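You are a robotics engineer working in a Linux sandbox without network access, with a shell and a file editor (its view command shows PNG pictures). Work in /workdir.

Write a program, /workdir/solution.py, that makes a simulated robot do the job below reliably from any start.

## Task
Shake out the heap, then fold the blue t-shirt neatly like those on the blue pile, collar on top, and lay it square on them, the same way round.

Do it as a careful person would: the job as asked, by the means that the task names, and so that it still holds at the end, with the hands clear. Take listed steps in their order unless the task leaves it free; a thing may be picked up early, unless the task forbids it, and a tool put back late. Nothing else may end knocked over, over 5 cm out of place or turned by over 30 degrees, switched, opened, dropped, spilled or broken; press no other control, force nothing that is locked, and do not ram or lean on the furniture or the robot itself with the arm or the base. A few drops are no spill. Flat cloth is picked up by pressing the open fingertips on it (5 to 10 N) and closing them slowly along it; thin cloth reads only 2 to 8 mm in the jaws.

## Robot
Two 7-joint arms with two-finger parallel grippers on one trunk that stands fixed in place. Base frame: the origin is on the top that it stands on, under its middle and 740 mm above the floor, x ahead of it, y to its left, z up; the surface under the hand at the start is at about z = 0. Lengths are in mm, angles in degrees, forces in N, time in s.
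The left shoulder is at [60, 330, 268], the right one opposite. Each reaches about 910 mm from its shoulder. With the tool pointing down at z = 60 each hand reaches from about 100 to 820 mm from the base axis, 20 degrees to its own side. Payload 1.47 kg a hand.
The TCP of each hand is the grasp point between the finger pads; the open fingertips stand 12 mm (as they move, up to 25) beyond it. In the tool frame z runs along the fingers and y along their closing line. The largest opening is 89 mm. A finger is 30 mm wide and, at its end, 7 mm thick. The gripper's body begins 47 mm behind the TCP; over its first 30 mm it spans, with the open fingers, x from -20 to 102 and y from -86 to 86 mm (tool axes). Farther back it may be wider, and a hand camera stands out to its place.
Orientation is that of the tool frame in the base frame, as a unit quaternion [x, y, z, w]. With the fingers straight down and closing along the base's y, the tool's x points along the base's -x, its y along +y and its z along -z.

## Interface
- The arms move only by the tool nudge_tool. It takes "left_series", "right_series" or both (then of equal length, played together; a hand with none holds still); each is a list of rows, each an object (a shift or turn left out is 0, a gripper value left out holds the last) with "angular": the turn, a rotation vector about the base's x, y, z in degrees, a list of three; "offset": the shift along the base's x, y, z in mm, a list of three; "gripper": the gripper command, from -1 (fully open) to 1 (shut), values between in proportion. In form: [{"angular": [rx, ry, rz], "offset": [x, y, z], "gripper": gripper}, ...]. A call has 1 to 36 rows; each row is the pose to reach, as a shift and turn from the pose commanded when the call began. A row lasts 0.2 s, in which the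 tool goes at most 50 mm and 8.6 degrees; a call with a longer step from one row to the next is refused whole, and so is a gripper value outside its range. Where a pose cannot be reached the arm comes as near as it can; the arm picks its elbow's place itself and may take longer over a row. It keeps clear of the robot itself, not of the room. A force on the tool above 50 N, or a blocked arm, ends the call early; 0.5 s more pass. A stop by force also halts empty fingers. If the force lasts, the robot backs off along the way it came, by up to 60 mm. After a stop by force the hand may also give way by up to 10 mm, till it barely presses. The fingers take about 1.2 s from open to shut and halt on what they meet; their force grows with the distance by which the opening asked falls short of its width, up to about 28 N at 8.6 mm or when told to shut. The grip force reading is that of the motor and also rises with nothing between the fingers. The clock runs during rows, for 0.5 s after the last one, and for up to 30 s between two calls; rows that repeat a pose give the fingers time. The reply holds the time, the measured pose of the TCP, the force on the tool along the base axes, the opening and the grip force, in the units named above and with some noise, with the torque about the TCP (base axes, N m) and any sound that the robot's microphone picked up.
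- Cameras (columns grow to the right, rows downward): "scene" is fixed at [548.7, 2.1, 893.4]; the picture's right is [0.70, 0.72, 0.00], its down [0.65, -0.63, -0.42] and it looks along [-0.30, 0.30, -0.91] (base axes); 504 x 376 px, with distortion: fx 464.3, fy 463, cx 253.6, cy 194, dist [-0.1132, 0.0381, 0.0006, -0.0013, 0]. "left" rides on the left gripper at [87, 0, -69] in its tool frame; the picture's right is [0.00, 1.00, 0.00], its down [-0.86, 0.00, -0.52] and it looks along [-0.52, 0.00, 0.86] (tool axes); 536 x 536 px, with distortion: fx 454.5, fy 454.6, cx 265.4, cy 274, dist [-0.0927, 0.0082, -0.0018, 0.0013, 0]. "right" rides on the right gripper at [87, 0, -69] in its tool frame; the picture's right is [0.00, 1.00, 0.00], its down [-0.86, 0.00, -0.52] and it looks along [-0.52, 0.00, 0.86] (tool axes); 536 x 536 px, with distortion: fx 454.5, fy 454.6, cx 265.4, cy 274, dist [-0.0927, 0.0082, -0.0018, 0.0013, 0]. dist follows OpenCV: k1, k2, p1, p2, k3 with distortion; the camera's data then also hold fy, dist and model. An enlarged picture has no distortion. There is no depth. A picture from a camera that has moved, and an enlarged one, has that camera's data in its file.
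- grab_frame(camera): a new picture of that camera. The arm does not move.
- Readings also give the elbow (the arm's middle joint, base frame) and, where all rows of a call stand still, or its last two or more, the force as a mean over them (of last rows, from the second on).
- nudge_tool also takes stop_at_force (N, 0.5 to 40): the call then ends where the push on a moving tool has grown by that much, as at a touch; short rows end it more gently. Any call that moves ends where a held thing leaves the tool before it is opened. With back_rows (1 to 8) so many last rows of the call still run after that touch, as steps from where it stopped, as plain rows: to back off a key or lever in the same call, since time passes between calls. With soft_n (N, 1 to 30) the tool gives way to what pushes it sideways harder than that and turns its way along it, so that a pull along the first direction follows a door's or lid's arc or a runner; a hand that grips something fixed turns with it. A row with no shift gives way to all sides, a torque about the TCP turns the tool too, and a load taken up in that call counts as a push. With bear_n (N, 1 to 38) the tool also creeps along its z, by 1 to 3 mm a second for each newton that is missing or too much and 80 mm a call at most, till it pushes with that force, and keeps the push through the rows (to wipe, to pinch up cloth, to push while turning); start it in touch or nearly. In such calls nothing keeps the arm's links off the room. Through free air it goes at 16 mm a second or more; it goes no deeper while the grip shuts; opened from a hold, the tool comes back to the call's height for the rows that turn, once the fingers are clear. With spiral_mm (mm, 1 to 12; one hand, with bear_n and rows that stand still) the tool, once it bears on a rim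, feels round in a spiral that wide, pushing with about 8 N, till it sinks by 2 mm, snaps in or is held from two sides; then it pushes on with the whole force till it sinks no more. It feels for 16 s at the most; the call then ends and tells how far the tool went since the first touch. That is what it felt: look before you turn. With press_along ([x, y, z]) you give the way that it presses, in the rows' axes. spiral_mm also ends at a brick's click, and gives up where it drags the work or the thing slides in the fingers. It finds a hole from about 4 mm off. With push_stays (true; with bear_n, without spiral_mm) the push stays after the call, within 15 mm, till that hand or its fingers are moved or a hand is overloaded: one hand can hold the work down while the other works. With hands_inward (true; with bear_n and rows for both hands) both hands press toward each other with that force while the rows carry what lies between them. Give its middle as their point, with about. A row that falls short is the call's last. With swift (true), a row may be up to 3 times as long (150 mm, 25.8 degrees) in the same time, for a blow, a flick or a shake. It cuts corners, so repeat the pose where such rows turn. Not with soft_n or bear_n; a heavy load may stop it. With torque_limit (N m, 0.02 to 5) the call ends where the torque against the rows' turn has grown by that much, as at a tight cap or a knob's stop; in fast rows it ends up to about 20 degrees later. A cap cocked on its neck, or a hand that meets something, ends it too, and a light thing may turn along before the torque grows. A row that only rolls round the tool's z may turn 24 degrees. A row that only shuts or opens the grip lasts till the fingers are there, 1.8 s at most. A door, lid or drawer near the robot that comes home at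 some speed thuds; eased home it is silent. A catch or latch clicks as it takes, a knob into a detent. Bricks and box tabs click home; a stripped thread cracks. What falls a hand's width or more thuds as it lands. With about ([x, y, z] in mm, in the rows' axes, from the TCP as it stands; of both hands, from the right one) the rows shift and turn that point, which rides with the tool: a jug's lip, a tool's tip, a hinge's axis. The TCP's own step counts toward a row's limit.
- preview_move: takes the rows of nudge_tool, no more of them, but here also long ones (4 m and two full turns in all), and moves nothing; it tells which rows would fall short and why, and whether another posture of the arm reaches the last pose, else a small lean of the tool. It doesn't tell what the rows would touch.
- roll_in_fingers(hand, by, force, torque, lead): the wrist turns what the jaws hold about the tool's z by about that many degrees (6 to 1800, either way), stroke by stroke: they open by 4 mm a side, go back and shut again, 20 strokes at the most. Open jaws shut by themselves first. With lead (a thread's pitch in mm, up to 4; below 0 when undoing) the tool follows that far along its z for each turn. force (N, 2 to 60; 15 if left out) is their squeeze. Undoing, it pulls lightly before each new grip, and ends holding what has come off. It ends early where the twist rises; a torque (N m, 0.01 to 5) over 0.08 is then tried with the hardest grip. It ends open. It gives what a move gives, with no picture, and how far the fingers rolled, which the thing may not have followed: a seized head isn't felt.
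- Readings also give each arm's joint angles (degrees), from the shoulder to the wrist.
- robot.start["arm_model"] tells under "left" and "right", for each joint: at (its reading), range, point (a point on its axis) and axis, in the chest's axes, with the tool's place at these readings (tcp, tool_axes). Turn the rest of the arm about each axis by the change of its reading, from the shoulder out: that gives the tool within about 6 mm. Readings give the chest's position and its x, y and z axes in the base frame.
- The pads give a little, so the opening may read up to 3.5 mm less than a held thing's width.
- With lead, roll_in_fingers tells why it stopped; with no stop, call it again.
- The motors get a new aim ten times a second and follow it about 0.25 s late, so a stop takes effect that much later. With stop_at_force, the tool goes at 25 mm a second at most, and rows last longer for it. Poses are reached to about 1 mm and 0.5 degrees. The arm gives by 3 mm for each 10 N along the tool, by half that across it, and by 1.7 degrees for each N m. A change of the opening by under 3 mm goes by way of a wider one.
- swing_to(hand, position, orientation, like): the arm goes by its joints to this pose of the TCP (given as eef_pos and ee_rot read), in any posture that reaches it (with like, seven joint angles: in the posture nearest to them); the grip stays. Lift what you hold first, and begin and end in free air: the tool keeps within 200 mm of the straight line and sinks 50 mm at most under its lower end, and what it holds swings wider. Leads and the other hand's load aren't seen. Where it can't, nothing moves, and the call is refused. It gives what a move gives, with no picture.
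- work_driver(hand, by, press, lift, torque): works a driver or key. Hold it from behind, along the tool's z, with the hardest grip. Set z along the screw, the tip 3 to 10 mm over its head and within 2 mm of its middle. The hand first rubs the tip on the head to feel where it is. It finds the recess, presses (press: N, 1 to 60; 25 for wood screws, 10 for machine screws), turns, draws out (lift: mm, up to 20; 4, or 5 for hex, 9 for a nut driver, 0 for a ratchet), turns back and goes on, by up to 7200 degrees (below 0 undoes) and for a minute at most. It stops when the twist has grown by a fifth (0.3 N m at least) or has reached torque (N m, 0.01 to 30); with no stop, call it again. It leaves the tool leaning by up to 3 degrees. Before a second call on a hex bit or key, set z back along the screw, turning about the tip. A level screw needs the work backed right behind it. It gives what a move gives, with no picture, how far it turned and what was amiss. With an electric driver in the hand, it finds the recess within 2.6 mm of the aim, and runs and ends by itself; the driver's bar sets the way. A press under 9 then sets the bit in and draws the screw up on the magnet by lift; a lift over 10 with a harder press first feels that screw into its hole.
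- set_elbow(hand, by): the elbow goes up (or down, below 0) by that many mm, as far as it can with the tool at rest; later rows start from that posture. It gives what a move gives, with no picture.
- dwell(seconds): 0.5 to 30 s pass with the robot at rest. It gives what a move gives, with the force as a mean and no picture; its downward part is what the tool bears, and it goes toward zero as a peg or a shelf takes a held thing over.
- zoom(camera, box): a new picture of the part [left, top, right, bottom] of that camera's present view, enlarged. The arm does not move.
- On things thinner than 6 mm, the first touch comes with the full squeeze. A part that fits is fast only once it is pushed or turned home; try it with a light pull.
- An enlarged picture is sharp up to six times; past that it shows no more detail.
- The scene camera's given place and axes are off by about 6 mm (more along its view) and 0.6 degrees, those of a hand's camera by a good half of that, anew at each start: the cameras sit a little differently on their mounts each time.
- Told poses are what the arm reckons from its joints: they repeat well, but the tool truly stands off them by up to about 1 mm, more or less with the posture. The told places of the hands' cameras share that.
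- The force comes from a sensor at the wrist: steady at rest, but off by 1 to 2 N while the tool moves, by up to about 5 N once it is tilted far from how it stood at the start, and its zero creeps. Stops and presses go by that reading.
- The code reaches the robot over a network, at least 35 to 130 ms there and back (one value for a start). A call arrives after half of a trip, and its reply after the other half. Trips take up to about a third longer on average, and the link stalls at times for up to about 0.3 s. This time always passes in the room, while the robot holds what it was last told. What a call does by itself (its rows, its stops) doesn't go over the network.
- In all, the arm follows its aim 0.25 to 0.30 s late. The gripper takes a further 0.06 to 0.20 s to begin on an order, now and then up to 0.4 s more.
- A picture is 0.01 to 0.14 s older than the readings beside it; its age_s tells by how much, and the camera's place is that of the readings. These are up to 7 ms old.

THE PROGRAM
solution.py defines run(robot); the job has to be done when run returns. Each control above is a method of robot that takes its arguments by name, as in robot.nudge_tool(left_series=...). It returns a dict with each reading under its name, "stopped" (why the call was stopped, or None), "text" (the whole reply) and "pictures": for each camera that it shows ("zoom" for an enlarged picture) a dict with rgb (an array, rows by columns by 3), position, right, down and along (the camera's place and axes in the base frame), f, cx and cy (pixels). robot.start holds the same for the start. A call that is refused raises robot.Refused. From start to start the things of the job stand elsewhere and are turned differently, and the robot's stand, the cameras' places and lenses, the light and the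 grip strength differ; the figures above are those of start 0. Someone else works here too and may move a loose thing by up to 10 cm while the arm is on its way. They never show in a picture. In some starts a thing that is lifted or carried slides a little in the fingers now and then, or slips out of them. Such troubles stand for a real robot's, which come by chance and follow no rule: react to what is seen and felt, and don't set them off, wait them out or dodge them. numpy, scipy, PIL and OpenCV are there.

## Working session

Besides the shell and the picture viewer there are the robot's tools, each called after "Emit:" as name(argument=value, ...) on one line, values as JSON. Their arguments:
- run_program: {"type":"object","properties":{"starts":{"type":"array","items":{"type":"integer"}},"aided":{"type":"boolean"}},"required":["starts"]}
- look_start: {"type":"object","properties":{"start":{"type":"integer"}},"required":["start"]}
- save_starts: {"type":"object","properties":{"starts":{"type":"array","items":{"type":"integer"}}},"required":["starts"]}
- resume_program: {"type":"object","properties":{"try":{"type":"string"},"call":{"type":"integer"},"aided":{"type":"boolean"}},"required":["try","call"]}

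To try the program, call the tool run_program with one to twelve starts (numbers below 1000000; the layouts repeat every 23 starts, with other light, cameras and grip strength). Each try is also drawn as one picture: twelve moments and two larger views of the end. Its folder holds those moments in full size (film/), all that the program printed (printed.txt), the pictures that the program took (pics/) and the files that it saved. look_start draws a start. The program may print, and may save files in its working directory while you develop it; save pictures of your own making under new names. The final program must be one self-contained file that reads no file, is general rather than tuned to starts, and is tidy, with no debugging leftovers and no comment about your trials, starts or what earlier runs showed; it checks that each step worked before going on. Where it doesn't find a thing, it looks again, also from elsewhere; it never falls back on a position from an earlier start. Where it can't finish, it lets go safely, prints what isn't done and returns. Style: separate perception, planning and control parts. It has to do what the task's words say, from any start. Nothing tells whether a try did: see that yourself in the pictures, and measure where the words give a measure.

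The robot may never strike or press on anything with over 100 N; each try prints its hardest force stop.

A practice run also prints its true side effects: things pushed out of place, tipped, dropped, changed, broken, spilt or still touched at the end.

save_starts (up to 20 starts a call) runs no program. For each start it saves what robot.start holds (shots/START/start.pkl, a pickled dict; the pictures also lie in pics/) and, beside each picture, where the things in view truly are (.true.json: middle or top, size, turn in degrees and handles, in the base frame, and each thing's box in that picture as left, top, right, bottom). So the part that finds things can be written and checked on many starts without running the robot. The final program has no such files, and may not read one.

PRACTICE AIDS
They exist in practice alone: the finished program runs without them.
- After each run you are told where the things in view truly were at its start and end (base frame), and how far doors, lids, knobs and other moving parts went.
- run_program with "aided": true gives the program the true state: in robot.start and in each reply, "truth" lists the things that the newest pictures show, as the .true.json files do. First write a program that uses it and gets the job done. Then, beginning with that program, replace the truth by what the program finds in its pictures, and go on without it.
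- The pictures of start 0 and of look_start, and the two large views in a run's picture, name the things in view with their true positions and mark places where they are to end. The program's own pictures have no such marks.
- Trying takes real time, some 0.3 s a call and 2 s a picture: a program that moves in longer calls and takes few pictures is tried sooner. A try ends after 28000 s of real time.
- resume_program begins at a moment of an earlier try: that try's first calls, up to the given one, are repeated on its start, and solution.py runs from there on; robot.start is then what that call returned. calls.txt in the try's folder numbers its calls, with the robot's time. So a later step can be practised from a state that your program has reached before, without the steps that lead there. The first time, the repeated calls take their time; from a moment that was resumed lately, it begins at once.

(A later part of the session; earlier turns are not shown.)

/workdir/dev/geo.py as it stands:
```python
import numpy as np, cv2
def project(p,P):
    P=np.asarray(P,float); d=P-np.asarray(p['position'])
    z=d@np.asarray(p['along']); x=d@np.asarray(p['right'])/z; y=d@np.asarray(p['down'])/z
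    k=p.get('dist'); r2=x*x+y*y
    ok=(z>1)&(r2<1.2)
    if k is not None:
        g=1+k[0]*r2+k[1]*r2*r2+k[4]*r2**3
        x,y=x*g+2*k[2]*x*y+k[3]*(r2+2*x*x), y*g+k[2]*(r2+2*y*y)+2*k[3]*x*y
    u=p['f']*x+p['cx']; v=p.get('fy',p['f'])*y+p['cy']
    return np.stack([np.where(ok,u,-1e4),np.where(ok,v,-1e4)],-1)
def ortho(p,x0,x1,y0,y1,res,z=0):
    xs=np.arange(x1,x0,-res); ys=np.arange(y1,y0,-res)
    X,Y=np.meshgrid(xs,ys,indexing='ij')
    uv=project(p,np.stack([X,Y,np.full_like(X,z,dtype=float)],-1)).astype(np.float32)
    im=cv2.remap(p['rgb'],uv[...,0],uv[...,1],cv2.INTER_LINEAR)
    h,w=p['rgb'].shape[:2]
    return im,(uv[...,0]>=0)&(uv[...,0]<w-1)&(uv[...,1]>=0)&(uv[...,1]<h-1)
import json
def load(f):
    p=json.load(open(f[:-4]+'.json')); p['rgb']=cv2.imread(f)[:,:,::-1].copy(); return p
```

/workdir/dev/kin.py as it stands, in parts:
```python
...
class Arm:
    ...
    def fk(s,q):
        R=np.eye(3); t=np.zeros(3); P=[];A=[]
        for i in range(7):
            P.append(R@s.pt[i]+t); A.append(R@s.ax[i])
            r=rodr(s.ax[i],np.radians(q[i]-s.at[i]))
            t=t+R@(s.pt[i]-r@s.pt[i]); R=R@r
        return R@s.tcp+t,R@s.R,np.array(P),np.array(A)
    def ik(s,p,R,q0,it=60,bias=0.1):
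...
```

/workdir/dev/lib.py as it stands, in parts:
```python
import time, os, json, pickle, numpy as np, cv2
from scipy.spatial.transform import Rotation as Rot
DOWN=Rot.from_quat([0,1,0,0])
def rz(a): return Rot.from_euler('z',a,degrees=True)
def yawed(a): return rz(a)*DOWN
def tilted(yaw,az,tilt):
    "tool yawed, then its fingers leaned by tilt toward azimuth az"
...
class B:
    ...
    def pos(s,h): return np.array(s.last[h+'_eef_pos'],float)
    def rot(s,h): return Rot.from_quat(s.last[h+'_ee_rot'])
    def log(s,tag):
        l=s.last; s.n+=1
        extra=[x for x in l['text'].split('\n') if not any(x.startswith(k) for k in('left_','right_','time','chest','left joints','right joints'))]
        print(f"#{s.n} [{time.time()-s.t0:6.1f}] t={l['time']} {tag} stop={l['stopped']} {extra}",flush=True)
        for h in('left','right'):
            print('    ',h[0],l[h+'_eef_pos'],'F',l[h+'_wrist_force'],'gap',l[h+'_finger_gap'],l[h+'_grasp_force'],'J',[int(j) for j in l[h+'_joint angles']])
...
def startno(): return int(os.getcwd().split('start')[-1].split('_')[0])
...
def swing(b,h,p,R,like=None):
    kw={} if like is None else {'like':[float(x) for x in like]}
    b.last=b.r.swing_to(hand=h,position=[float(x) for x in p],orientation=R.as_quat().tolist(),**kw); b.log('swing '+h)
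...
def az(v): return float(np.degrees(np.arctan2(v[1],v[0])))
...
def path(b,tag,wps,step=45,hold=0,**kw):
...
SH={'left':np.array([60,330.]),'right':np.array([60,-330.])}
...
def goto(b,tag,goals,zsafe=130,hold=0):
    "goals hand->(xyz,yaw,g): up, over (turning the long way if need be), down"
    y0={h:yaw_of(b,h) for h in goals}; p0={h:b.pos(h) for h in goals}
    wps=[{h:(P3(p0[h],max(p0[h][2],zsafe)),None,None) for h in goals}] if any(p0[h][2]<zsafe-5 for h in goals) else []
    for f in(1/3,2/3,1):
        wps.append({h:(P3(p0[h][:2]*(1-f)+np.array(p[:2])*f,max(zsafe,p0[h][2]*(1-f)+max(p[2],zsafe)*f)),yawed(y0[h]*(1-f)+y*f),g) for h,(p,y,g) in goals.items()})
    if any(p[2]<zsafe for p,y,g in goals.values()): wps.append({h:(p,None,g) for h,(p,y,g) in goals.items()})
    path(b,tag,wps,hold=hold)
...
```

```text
#19 [ 718.7] t=42.2 lay stop=None ['left hand out of reach, approached as far as the arm can: row 3 (row 3: the arm is stretched; short by 22.0 mm and 1.0 degrees)']
     l [554.8, 110.1, 472.7] F [-0.5, 0.1, 0.3] gap 2.3 23.7 J [15, 40, 42, 18, -32, 125, -11]
     r [377.6, -113.0, 468.6] F [0.1, 0.4, -0.2] gap 3.7 8.4 J [57, -12, -18, 88, -3, 103, -99]
#20 [ 748.0] t=44.6 open stop=None ['left hand out of reach, approached as far as the arm can: row 5 (row 5: the arm is stretched; short by 29.0 mm and 0.0 degrees)']
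     l [554.5, 110.4, 473.0] F [-0.1, 0.4, 0.3] gap 49.9 0.0 J [13, 38, 43, 22, -30, 123, -10]
     r [377.5, -112.8, 498.3] F [-0.4, -0.3, -0.1] gap 50.4 0.1 J [56, -9, -19, 80, -3, 108, -100]
#21 [ 752.5] t=47.7 park stop=None []
     l [420.3, 206.3, 330.2] F [-0.2, 0.2, 0.5] gap 88.8 0.0 J [-31, -26, 39, 118, 16, 82, 53]
     r [280.5, -250.1, 300.0] F [-0.4, -0.3, 0.0] gap 88.8 0.1 J [31, -50, -7, 144, -5, 85, -22]
#22 [ 754.9] t=49.5 view stop=None []
     l [356.0, 56.9, 496.5] F [0.0, 0.8, -0.3] gap 88.8 0.0 J [-42, -35, 66, 81, 2, 103, 73]
     r [280.6, -249.9, 300.3] F [-0.3, -0.3, 0.1] gap 88.8 0.0 J [31, -49, -7, 144, -5, 85, -22]
#23 [ 756.2] look left
     T {'centre': [479, 22, 16], 'top_z': 57, 'own_corners': [[412, 201, 7], [309, -16, 4], [365, -159, 1], [640, 132, 16]], 'lies_open': 0.45, 'neck': [490, 15, 2]}

start 255: the program ran to its end; ended at 55 s after 24 calls; force stops 0; side effects: none; picture: runs/009_start255/film.png
truly, at the start (base frame, mm): blue t-shirt middle [531.0, 228.0, 36.0], its own corners (two of the hem, then the upper outer ends) [[475.0, 283.0, 2.0], [534.0, 240.0, 2.0], [501.0, 129.0, 1.0], [550.0, 325.0, 1.0]], the middle of its top edge [582.0, 161.0, 5.0], 19% lying open; folded blue t-shirt middle [404.0, 491.0, 31.0], turned -135.0 degrees; folded blue t-shirt middle [413.0, 486.0, 10.0], turned -137.0 degrees
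truly, at the end (base frame, mm): blue t-shirt middle [443.0, -13.0, 20.0], its own corners (two of the hem, then the upper outer ends) [[438.0, 92.0, 22.0], [392.0, -121.0, 45.0], [311.0, -165.0, 3.0], [547.0, 168.0, 4.0]], the middle of its top edge [429.0, 2.0, 2.0], 28% lying open
 gap 33.9 0.1 J [118, 18, -56, 141, 30, 31, -97]
#15 [ 609.6] t=38.7 pinch stop=None []
     l [481.0, 217.2, 26.9] F [-2.1, -0.7, 6.5] gap 2.4 22.7 J [-3, 16, 18, 135, -9, 29, -24]
     r [268.8, 13.9, 27.0] F [1.7, 1.2, 5.5] gap 3.3 9.3 J [116, 19, -54, 141, 31, 30, -98]
#16 [ 658.9] t=41.9 lift stop=None []
     l [488.4, 186.3, 495.7] F [-1.0, -1.1, -0.7] gap 2.4 22.6 J [-2, 5, 23, 65, -2, 109, -19]
     r [298.0, -42.3, 497.8] F [1.4, 1.6, -0.3] gap 3.3 9.5 J [121, -21, -50, 82, -17, 111, -72]
#17 [ 710.5] t=45.8 shake stop=None []
     l [489.1, 185.9, 496.5] F [-1.1, -1.1, -0.4] gap 2.4 23.3 J [-5, 5, 27, 65, -2, 109, -19]
     r [299.8, -42.8, 496.7] F [1.2, 1.5, -0.4] gap 3.3 9.2 J [121, -21, -50, 82, -17, 111, -73]
#18 [ 713.8] look left
     T {'centre': [450, 12, 296], 'top_z': 493, 'own_corners': [[475, 198, 473], [285, -31, 481], [387, -160, 185], [585, 117, 168]], 'lies_open': 0.4, 'neck': [490, -33, 104]}
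#19 [ 716.2] look right
     T {'centre': [445, 18, 294], 'top_z': 493, 'own_corners': [[476, 197, 474], [285, -31, 481], [367, -130, 174], [563, 105, 165]], 'lies_open': 0.37, 'neck': [479, -21, 99]}
#20 [ 731.3] t=47.6 lay stop=None ['left hand out of reach, approached as far as the arm can: row 3 (row 3: the arm is stretched; short by 25.0 mm and 1.0 degrees)']
     l [557.2, 115.9, 473.7] F [-1.1, -1.1, -0.6] gap 2.4 22.9 J [17, 37, 24, 20, -17, 123, -14]
     r [374.2, -116.8, 469.1] F [1.2, 1.4, -0.3] gap 3.3 9.4 J [116, -30, -52, 88, -25, 109, -78]
#21 [ 757.7] t=50.1 open stop=None ['left hand out of reach, approached as far as the arm can: row 5 (row 5: the arm is stretched; short by 29.0 mm and 0.0 degrees)']
     l [556.5, 116.1, 475.3] F [0.0, -0.2, -0.1] gap 49.5 0.1 J [17, 37, 24, 21, -17, 122, -14]
     r [373.2, -116.4, 499.0] F [0.4, 0.4, 0.1] gap 49.5 0.1 J [118, -25, -55, 80, -23, 113, -81]
#22 [ 760.4] t=53.3 park stop=None []
     l [420.4, 206.6, 329.7] F [0.1, 0.0, 0.1] gap 88.5 0.1 J [-4, -20, 19, 119, 6, 80, 62]
     r [280.2, -249.9, 300.4] F [0.3, 0.0, -0.2] gap 88.8 0.1 J [67, -59, -27, 142, -24, 93, 1]
#23 [ 763.2] t=55.2 view stop=None []
     l [355.7, 57.1, 496.7] F [0.5, 0.7, -0.1] gap 88.5 0.2 J [-4, -6, 59, 80, -25, 109, 98]
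     r [280.4, -250.1, 300.1] F [0.1, 0.1, 0.0] gap 88.8 0.1 J [67, -59, -27, 142, -24, 93, 0]
#24 [ 764.5] look left
     T {'centre': [443, -13, 20], 'top_z': 61, 'own_corners': [[438, 92, 22], [392, -121, 45], [311, -165, 3], [547, 168, 4]], 'lies_open': 0.28, 'neck': [429, 2, 2]}
```

```bash
cd /workdir; stat -c '%y %n' runs/009_*/solution.py runs/009_*/printed.txt | cut -c12-19,36-
```

```text
10:20:56 runs/009_start117/solution.py
10:20:58 runs/009_start140/solution.py
10:20:58 runs/009_start163/solution.py
10:22:03 runs/009_start186/solution.py
10:20:58 runs/009_start2/solution.py
10:20:58 runs/009_start209/solution.py
10:22:05 runs/009_start232/solution.py
10:22:06 runs/009_start25/solution.py
10:21:58 runs/009_start255/solution.py
10:20:56 runs/009_start48/solution.py
10:22:01 runs/009_start71/solution.py
10:21:57 runs/009_start94/solution.py
10:33:51 runs/009_start117/printed.txt
10:28:57 runs/009_start140/printed.txt
10:35:04 runs/009_start163/printed.txt
10:33:41 runs/009_start186/printed.txt
10:32:52 runs/009_start2/printed.txt
10:30:02 runs/009_start209/printed.txt
10:34:42 runs/009_start232/printed.txt
10:34:23 runs/009_start25/printed.txt
10:34:43 runs/009_start255/printed.txt
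10:33:16 runs/009_start48/printed.txt
10:34:42 runs/009_start71/printed.txt
10:34:34 runs/009_start94/printed.txt
```

```bash
cd /workdir; python3 - <<'E'
import sys,glob; sys.path.insert(0,'dev')
from geo import *
rows=[]
for k in (0,1):
  ims=[]
  for s in (2,25,48,71,94,117):
    fs=sorted(glob.glob(f'runs/009_start{s}/pics/*_left.png'))
    f=fs[2] if k==0 else fs[-1]
    p=load(f); im,m=ortho(p,110.,730.,-250.,370.,1.6,z=3); im=np.clip(im[:,:,::-1]*1.5,0,255).astype(np.uint8).copy()
    cv2.putText(im,str(s),(5,20),0,.7,(0,0,255),2); ims.append(im)
  rows+= [np.hstack(ims[:3]),np.hstack(ims[3:])]
cv2.imwrite('view/a.png',np.vstack(rows))
E
grep -h -A2 "stop=stopped" runs/009_start140/printed.txt runs/009_start209/printed.txt | cut -c1-260 | grep -v "^--" | head -24
```

```text
#5 [ 252.6] t=17.5 stretch stop=stopped in row 5 (left hand): the force on the tool changed by as much as was asked; the commanded pose now lies on the row's line, as far along as the tool got ["stopped in row 5 (left hand): the force on the tool changed by as
     l [536.2, 288.0, 449.6] F [-1.8, -2.4, -0.2] gap 2.8 4.9 J [-25, 6, 33, 73, -3, 100, -30]
     r [252.6, -116.3, 448.5] F [1.6, 2.2, -0.4] gap 3.6 27.1 J [64, -31, -10, 108, -5, 102, 92]
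#14 [ 446.8] t=35.5 over stop=stopped in row 8 (right hand): the arm was blocked; the commanded pose is now the measured one ['the right forearm leant on something, up to 16 N', 'stops so far: 1', 'stopped in row 8 (right hand): the arm was blocked; the comman
     l [403.0, 91.8, 358.1] F [0.9, 1.4, -2.0] gap 34.0 0.1 J [-5, -13, 34, 107, 7, 84, 46]
     r [282.3, -164.5, 236.9] F [0.1, -0.3, 0.0] gap 33.6 0.1 J [85, -51, -37, 147, -28, 79, -19]
#16 [ 451.3] t=39.0 lift stop=stopped in row 3 (right hand): the arm was blocked; the commanded pose is now the measured one ['the right forearm leant on something, up to 16 N', 'stops so far: 2', 'stopped in row 3 (right hand): the arm was blocked; the comman
     l [406.3, 101.6, 340.7] F [0.9, 1.2, -0.7] gap 0.0 21.8 J [-4, -14, 33, 110, 7, 82, 40]
     r [285.8, -155.8, 228.4] F [-0.2, -0.3, 0.2] gap 0.0 22.1 J [86, -49, -39, 147, -29, 77, -23]
#17 [ 455.7] t=41.4 shake stop=stopped in row 5 (right hand): the arm was blocked (forearm on something outside); the commanded pose is now the measured one ['the right forearm leant on something, up to 41 N', 'stops so far: 3', 'stopped in row 5 (right hand):
     l [406.9, 98.4, 329.5] F [0.0, 0.1, 0.0] gap 0.0 21.8 J [-4, -15, 33, 113, 8, 78, 40]
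     r [287.2, -155.0, 214.9] F [-0.1, -0.2, 0.2] gap 0.0 22.0 J [82, -48, -37, 150, -29, 72, -24]
#5 [ 272.1] t=17.6 stretch stop=stopped in row 5 (left hand): the force on the tool changed by as much as was asked; the commanded pose now lies on the row's line, as far along as the tool got ["stopped in row 5 (left hand): the force on the tool changed by as
     l [534.7, 286.7, 449.3] F [-1.5, -2.1, -0.2] gap 2.5 10.5 J [-25, 6, 33, 73, -3, 101, -29]
     r [254.9, -114.9, 449.5] F [1.1, 2.2, -0.1] gap 3.5 22.8 J [69, -32, -12, 108, -7, 102, 94]
#14 [ 508.6] t=37.8 over stop=stopped in row 7 (right hand): the arm was blocked (forearm on something outside); the commanded pose is now the measured one ['the right forearm leant on something, up to 61 N', 'hardest press of base, trunk or arm so far: 60 N',
     l [396.7, 77.2, 397.1] F [0.1, -0.2, 0.3] gap 34.5 0.0 J [-9, -15, 41, 101, 4, 87, 56]
     r [269.8, -188.7, 253.5] F [0.2, 0.4, 0.3] gap 34.0 0.0 J [78, -55, -32, 148, -25, 83, -10]
```

View /workdir/view/a.png

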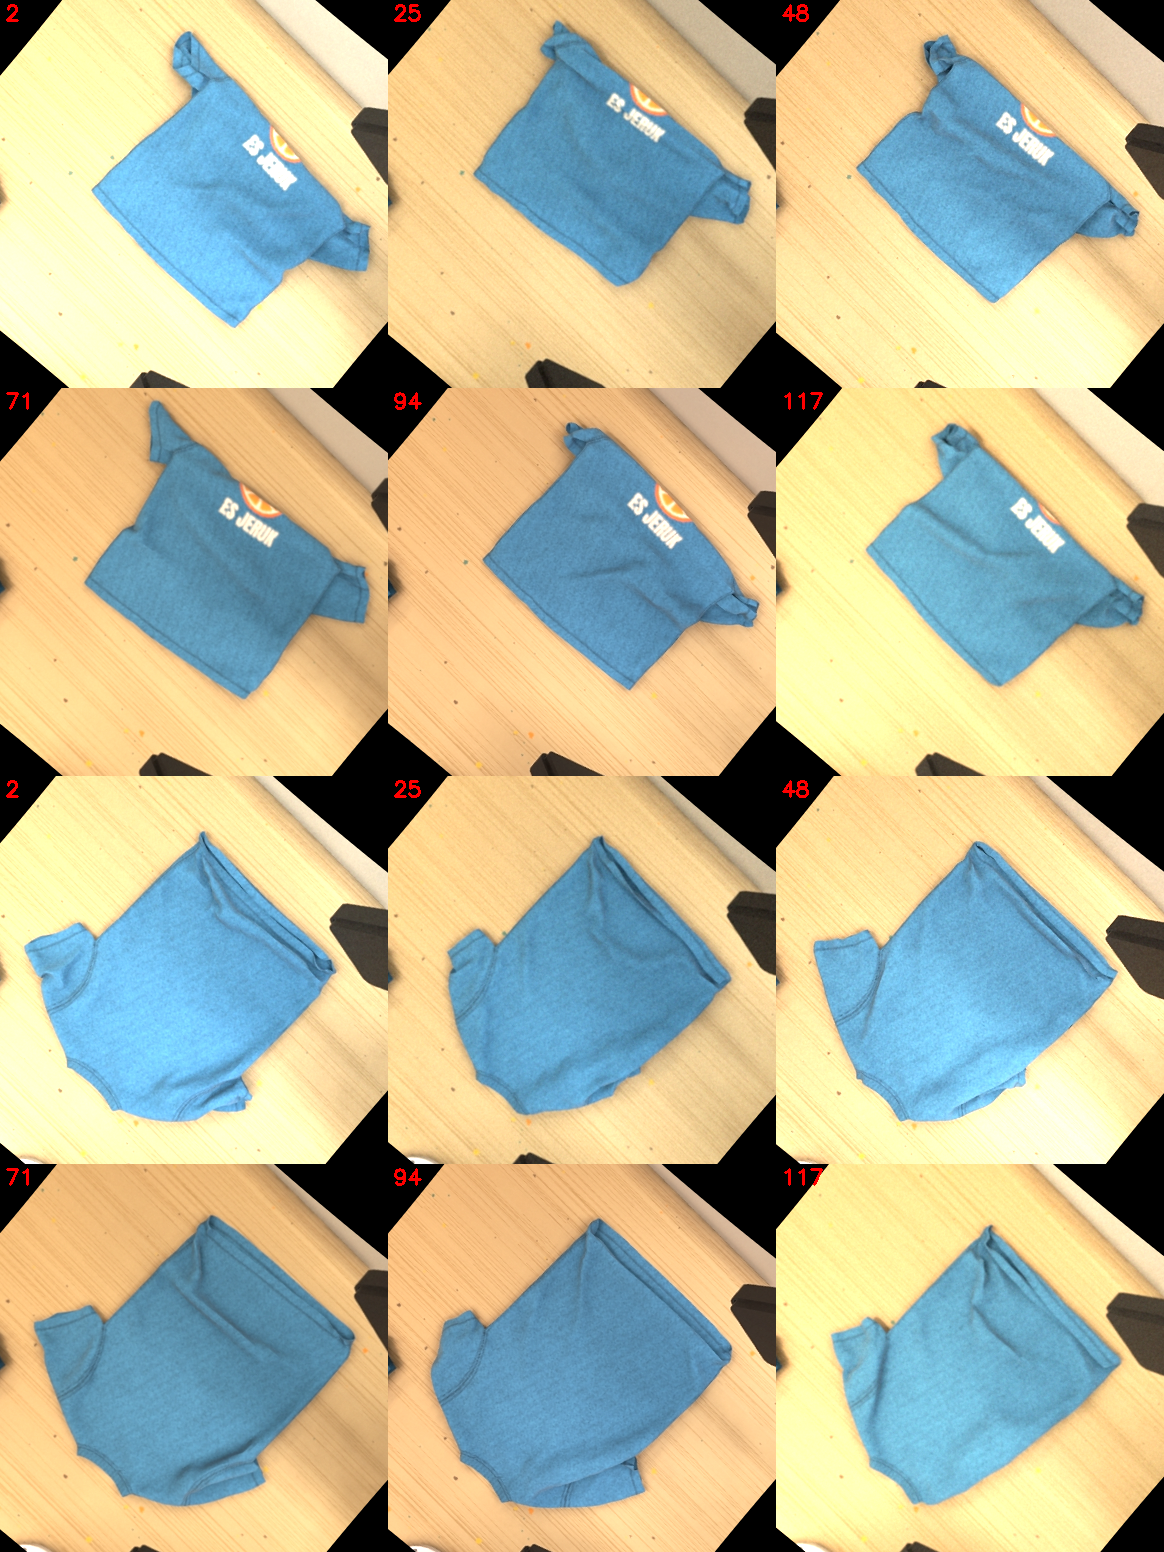

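```bash
cd /workdir; python3 - <<'E'
import sys,pickle; sys.path.insert(0,'dev')
from lib import *
np.set_printoptions(precision=0,suppress=True)
d=pickle.load(open('shots/2/start.pkl','rb'))
R=Arm(d,'right')
for q in([85,-51,-37,147,-28,79,-19],[78,-55,-32,148,-25,83,-10],[82,-48,-37,150,-29,72,-24],[10,32,13,108,-11,40,-60],[68,-60,-28,142,-24,93,2],[63,-58,-26,143,-22,92,-1],[71,16,-44,140,23,29,-37]):
    t,r,P,A=R.fk(q); w=lambda p:(775-p[...,0]+p[...,1])/2**.5
    print(q,'wall dist',w(P[[2,3,4,6]]),round(w(t)),'j4 axis to wall',round(float(A[3]@[.707,-.707,0]),2),'j6',round(float(A[5]@[.707,-.707,0]),2))
E
python3 - <<'E'
import re
s=open('/workdir/dev/lib.py').read()
s=s.replace("from scipy.spatial.transform import Rotation as Rot\n","from scipy.spatial.transform import Rotation as Rot\nimport builtins\ndef print(*a,**k):\n    with open('log.txt','a') as f: builtins.print(*a,file=f)\n",1)
open('/workdir/dev/lib.py','w').write(s)
E
cat > solution.py <<'E'
import sys; sys.path.insert(0,'/workdir/dev')
from lib import *
def run(robot):
    b=B(robot); A={h:Arm(robot.start,h) for h in SH}
    def elbow(h,by):
        try: b.last=robot.set_elbow(hand=h,by=by); b.log(f'elbow {h} {by}')
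        except Exception as e: print('refused',e)
    def fix(h):
        q=np.array(b.last[h+'_joint angles']); q0=q.copy(); q0[2]=0
        q0[0]=az(b.pos(h)[:2]-SH[h])*(1 if h=='right' else -1)
        q1,e,a=A[h].ik(b.pos(h),b.rot(h),q0,bias=.5); print('want',q1.round(),e,a)
        try: swing(b,h,b.pos(h),b.rot(h),q1)
        except Exception as e: print('refused',e)
    goto(b,'a',{'left':([400,330,330],-170,-1),'right':([330,-120,330],-130,-1)})
    if startno()==2:
        for h in SH: elbow(h,100)
    else:
        for h in SH: fix(h)
    for i in range(2):
        goto(b,'b',{'left':([480,180,450],-120,-1),'right':([300,-30,450],-40,-1)})
        goto(b,'c',{'left':([330,330,300],-200,-1),'right':([230,0,200],-200,-1)})
        goto(b,'d',{'left':([600,100,250],-130,-1),'right':([420,-150,200],-130,-1)})
        if startno()==2:
            for h in SH: elbow(h,100)
        else:
            for h in SH: fix(h)
    print(robot.preview_move(left_series=[{'offset':[200,0,0]}]))
E
```

```text
[85, -51, -37, 147, -28, 79, -19] wall dist [126. 119. 206. 233.] 235 j4 axis to wall -0.86 j6 -0.94
[78, -55, -32, 148, -25, 83, -10] wall dist [142. 132. 199. 222.] 224 j4 axis to wall -0.88 j6 -0.96
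[82, -48, -37, 150, -29, 72, -24] wall dist [141. 133. 210. 234.] 233 j4 axis to wall -0.88 j6 -0.94
[10, 32, 13, 108, -11, 40, -60] wall dist [183. 168.  76.  55.] 53 j4 axis to wall -0.91 j6 -0.96
[68, -60, -28, 142, -24, 93, 2] wall dist [173. 159. 164. 172.] 173 j4 axis to wall -0.9 j6 -0.99
[63, -58, -26, 143, -22, 92, -1] wall dist [195. 181. 168. 172.] 171 j4 axis to wall -0.93 j6 -1.0
[71, 16, -44, 140, 23, 29, -37] wall dist [308. 291. 175. 129.] 127 j4 axis to wall -0.94 j6 -0.8
```

Emit:
run_program(starts=[2,94,209])

```text
start 2: the program ran to its end; ended at 34 s after 15 calls; force stops 0; side effects: none; picture: runs/010_start2/film.png
truly, at the start (base frame, mm): blue t-shirt middle [531.0, 228.0, 36.0], its own corners (two of the hem, then the upper outer ends) [[475.0, 283.0, 2.0], [534.0, 240.0, 2.0], [501.0, 129.0, 1.0], [550.0, 325.0, 1.0]], the middle of its top edge [582.0, 161.0, 5.0], 19% lying open; folded blue t-shirt middle [404.0, 491.0, 31.0], turned -135.0 degrees; folded blue t-shirt middle [413.0, 486.0, 10.0], turned -137.0 degrees
truly, at the end (base frame, mm): blue t-shirt middle [531.0, 228.0, 36.0], its own corners (two of the hem, then the upper outer ends) [[475.0, 283.0, 2.0], [534.0, 240.0, 2.0], [501.0, 129.0, 1.0], [550.0, 325.0, 1.0]], the middle of its top edge [582.0, 161.0, 5.0], 19% lying open

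start 94: the program ran to its end; ended at 33 s after 14 calls; force stops 0; side effects: none; picture: runs/010_start94/film.png
truly, at the start (base frame, mm): blue t-shirt middle [531.0, 228.0, 36.0], its own corners (two of the hem, then the upper outer ends) [[475.0, 283.0, 2.0], [534.0, 240.0, 2.0], [501.0, 129.0, 1.0], [550.0, 325.0, 1.0]], the middle of its top edge [582.0, 161.0, 5.0], 19% lying open; folded blue t-shirt middle [404.0, 491.0, 31.0], turned -135.0 degrees; folded blue t-shirt middle [413.0, 486.0, 10.0], turned -137.0 degrees
truly, at the end (base frame, mm): blue t-shirt middle [531.0, 228.0, 36.0], its own corners (two of the hem, then the upper outer ends) [[475.0, 283.0, 2.0], [534.0, 240.0, 2.0], [501.0, 129.0, 1.0], [550.0, 325.0, 1.0]], the middle of its top edge [582.0, 161.0, 5.0], 19% lying open

start 209: the program ran to its end; ended at 33 s after 14 calls; force stops 0; side effects: none; picture: runs/010_start209/film.png
truly, at the start (base frame, mm): blue t-shirt middle [531.0, 228.0, 36.0], its own corners (two of the hem, then the upper outer ends) [[475.0, 283.0, 2.0], [534.0, 240.0, 2.0], [501.0, 129.0, 1.0], [550.0, 325.0, 1.0]], the middle of its top edge [582.0, 161.0, 5.0], 19% lying open; folded blue t-shirt middle [404.0, 491.0, 31.0], turned -135.0 degrees; folded blue t-shirt middle [413.0, 486.0, 10.0], turned -137.0 degrees
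truly, at the end (base frame, mm): blue t-shirt middle [531.0, 228.0, 36.0], its own corners (two of the hem, then the upper outer ends) [[475.0, 283.0, 2.0], [534.0, 240.0, 2.0], [501.0, 129.0, 1.0], [550.0, 325.0, 1.0]], the middle of its top edge [582.0, 161.0, 5.0], 19% lying open
```

```bash
cd /workdir; for s in 2 209; do sed -E 's/F \[[^]]*\] gap [0-9.]+ [0-9.]+//; s/stop=None \[\]//' runs/010_start$s/log.txt | paste -s -d' ' | sed 's/#/\n#/g' | tr -s ' ' | cut -c1-420; done
```

```text
#1 [ 3.0] t=4.6 a l [399.6, 338.1, 329.2] J [-17, -27, 12, 125, 5, 81, 10] r [332.9, -113.6, 332.0] J [25, -25, 10, 124, 4, 81, -22] 
#2 [ 3.7] t=5.4 a l [399.4, 330.2, 330.0] J [-15, -27, 12, 125, 5, 81, 4] r [330.3, -120.2, 330.2] J [24, -27, 10, 125, 4, 81, -17] 
#3 [ 5.0] t=6.2 elbow left 100 stop=None ['left hand out of reach, approached as far as the arm can: row 1'] l [399.4, 330.3, 330.0] J [-15, -27, 12, 125, 5, 81, 4] r [330.4, -120.0, 330.4] J [24, -27, 10, 125, 4, 81, -17] 
#4 [ 6.0] t=7.1 elbow right 100 stop=None ['right hand out of reach, approached as far as the arm can: row 1'] l [399.4, 330.3, 330.0] J [-15, -27, 12, 125, 5, 81, 4] r [330.3, -120.0, 330.4] J [24, -27, 10, 125, 4, 81, -17] 
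#5 [ 8.7] t=10.1 b l [480.5, 180.3, 449.3] J [-16, -2, 35, 82, 1, 99, 78] r [299.4, -29.7, 450.1] J [42, -13, 7, 94, 1, 99, -90] 
#6 [ 12.5] t=14.9 c l [329.7, 329.7, 300.4] J [-6, -42, 4, 140, 3, 81, -23] r [230.3, 0.0, 199.9] J [22, -21, 37, 138, 15, 59, 70] 
#7 [ 15.4] t=18.1 d l [599.7, 100.2, 250.8] J [0, 24, 28, 83, -12, 74, 80] r [419.4, -150.1, 199.8] J [18, -11, 8, 133, 1, 57, -24] 
#8 [ 16.0] t=19.0 elbow left 100 stop=None ['left hand out of reach, approached as far as the arm can: row 1'] l [599.7, 100.3, 250.7] J [0, 24, 28, 83, -12, 74, 80] r [419.5, -150.1, 199.8] J [18, -11, 8, 133, 1, 57, -24] 
#9 [ 16.6] t=19.9 elbow right 100 stop=None ['right hand out of reach, approached as far as the arm can: row 1'] l [599.7, 100.3, 250.7] J [0, 24, 28, 83, -12, 74, 80] r [419.5, -150.1, 199.8] J [18, -11, 8, 133, 1, 57, -24] 
#10 [ 19.6] t=23.6 b l [480.7, 179.4, 449.3] J [-6, -1, 25, 81, 0, 99, 79] r [300.7, -30.8, 449.0] J [37, -13, 11, 94, 2, 99, -91] 
#11 [ 23.9] t=29.2 c l [329.3, 331.2, 300.6] J [0, -42, 0, 140, 0, 81, -20] r [230.4, 0.1, 200.5] J [16, -23, 42, 138, 18, 60, 67] 
#12 [ 26.1] t=31.7 d l [600.8, 99.4, 248.8] J [6, 24, 21, 83, -9, 74, 78] r [419.9, -149.8, 200.1] J [13, -11, 12, 133, 3, 57, -25] 
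#13 [ 26.7] t=32.6 elbow left 100 stop=None ['left hand out of reach, approached as far as the arm can: row 1'] l [600.3, 100.1, 249.3] J [6, 24, 21, 83, -8, 74, 78] r [419.8, -149.7, 200.0] J [13, -11, 12, 133, 3, 57, -25] 
#14 [ 27.2] t=33.5 elbow right 100 stop=None ['right hand out of reach, approached as far as the arm can: row 1'] l [600.3, 100.1, 249.3] J [6, 24, 21, 83, -8, 74, 78] r [419.8, -149.7, 200.0] J [13, -11, 12, 133, 3, 57, -25] {'stopped': None, 'text': 'left hand would fall short: row 1 (row 1: the arm is stretched; short by 98.0 mm and 0.0 degrees; no clear posture reaches the last pose from here)', 'left hand would 

#1 [ 2.8] t=4.8 a l [400.2, 330.2, 330.1] J [-16, -28, 13, 125, 6, 81, 3] r [330.0, -120.4, 329.6] J [29, -27, 6, 125, 2, 80, -14] want [ 0. -27. 0. 126. -0. 81. 10.] 5.684341886080802e-14 9.124585932197808e-15 
#2 [ 3.6] t=6.0 swing left l [400.4, 330.0, 330.2] J [0, -27, 0, 125, 0, 81, 10] r [330.1, -120.3, 329.8] J [29, -27, 6, 125, 2, 80, -15] want [ 38. -27. 0. 126. 0. 81. -12.] 9.099386826154683e-14 1.0140009340733932e-14 
#3 [ 4.8] t=7.0 swing right l [400.3, 330.0, 330.3] J [0, -27, 0, 125, 0, 81, 10] r [330.0, -120.2, 329.8] J [36, -26, 1, 125, 0, 80, -12] 
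#4 [ 7.0] t=10.1 b l [479.8, 180.2, 449.8] J [0, -1, 19, 81, 0, 99, 78] r [300.0, -29.9, 449.5] J [53, -13, -1, 94, 0, 99, -88] 
#5 [ 11.4] t=14.9 c l [330.1, 329.2, 300.1] J [7, -41, -5, 140, -3, 81, -16] r [230.2, -0.4, 200.2] J [35, -19, 25, 139, 9, 58, 74] 
#6 [ 14.6] t=17.6 d l [600.0, 100.7, 249.9] J [12, 22, 13, 83, -5, 73, 76] r [420.0, -150.2, 200.4] J [30, -11, -3, 133, 0, 57, -22] want [23. 22. 0. 84. -0. 73. 74.] 5.564053239610272e-13 2.2808271718531975e-14 
#7 [ 15.6] t=18.8 swing left l [599.9, 100.9, 250.3] J [20, 22, 2, 84, -1, 73, 74] r [419.8, -149.8, 200.4] J [30, -11, -3, 133, 0, 57, -22] want [ 27. -11. -0. 134. -0. 57. -23.] 3.277751430536795e-13 1.6638811853060752e-14 
#8 [ 16.6] t=19.7 swing right l [599.8, 100.9, 250.1] J [20, 22, 2, 84, -1, 73, 74] r [419.8, -149.8, 200.4] J [30, -11, -3, 133, 0, 57, -22] 
#9 [ 18.8] t=22.8 b l [479.8, 180.2, 449.7] J [18, -1, 1, 81, 0, 99, 79] r [299.6, -30.2, 449.9] J [44, -13, 6, 94, 1, 99, -90] 
#10 [ 22.4] t=27.6 c l [329.9, 329.7, 299.2] J [26, -44, -18, 140, -13, 83, -5] r [229.9, 0.1, 199.9] J [24, -20, 35, 138, 13, 59, 71] 
#11 [ 24.2] t=30.4 d l [600.4, 100.1, 251.1] J [28, 22, -7, 83, 3, 74, 71] r [420.2, -150.1, 200.3] J [20, -11, 5, 133, 1, 57, -25] want [23. 23. -0. 83. 0. 74. 73.] 2.6963201038669064e-13 1.2864153397184286e-14 
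#12 [ 25.4] t=31.5 swing left l [600.6, 100.5, 251.1] J [23, 22, 0, 83, 0, 74, 72] r [420.3, -150.2, 200.3] J [20, -11, 5, 133, 1, 57, -24] want [ 26. -11. 0. 134. 0. 57. -24.] 6.961868572213853e-14 1.54000594937012e-15 
#13 [ 26.0] t=32.4 swing right l [600.6, 100.3, 251.1] J [23, 22, 0, 83, 0, 74, 72] r [420.2, -150.0, 200.3] J [25, -11, 1, 133, 0, 57, -24] {'stopped': None, 'text': 'left hand would fall short: row 1 (row 1: the arm is stretched; short by 99.0 mm and 0.0 degrees; no clear posture reaches the last pose from here)', 'left hand would fall short': 'row 1 (row 1: the arm is stretched; short by 99.0 mm and 0.0 degrees; n
```

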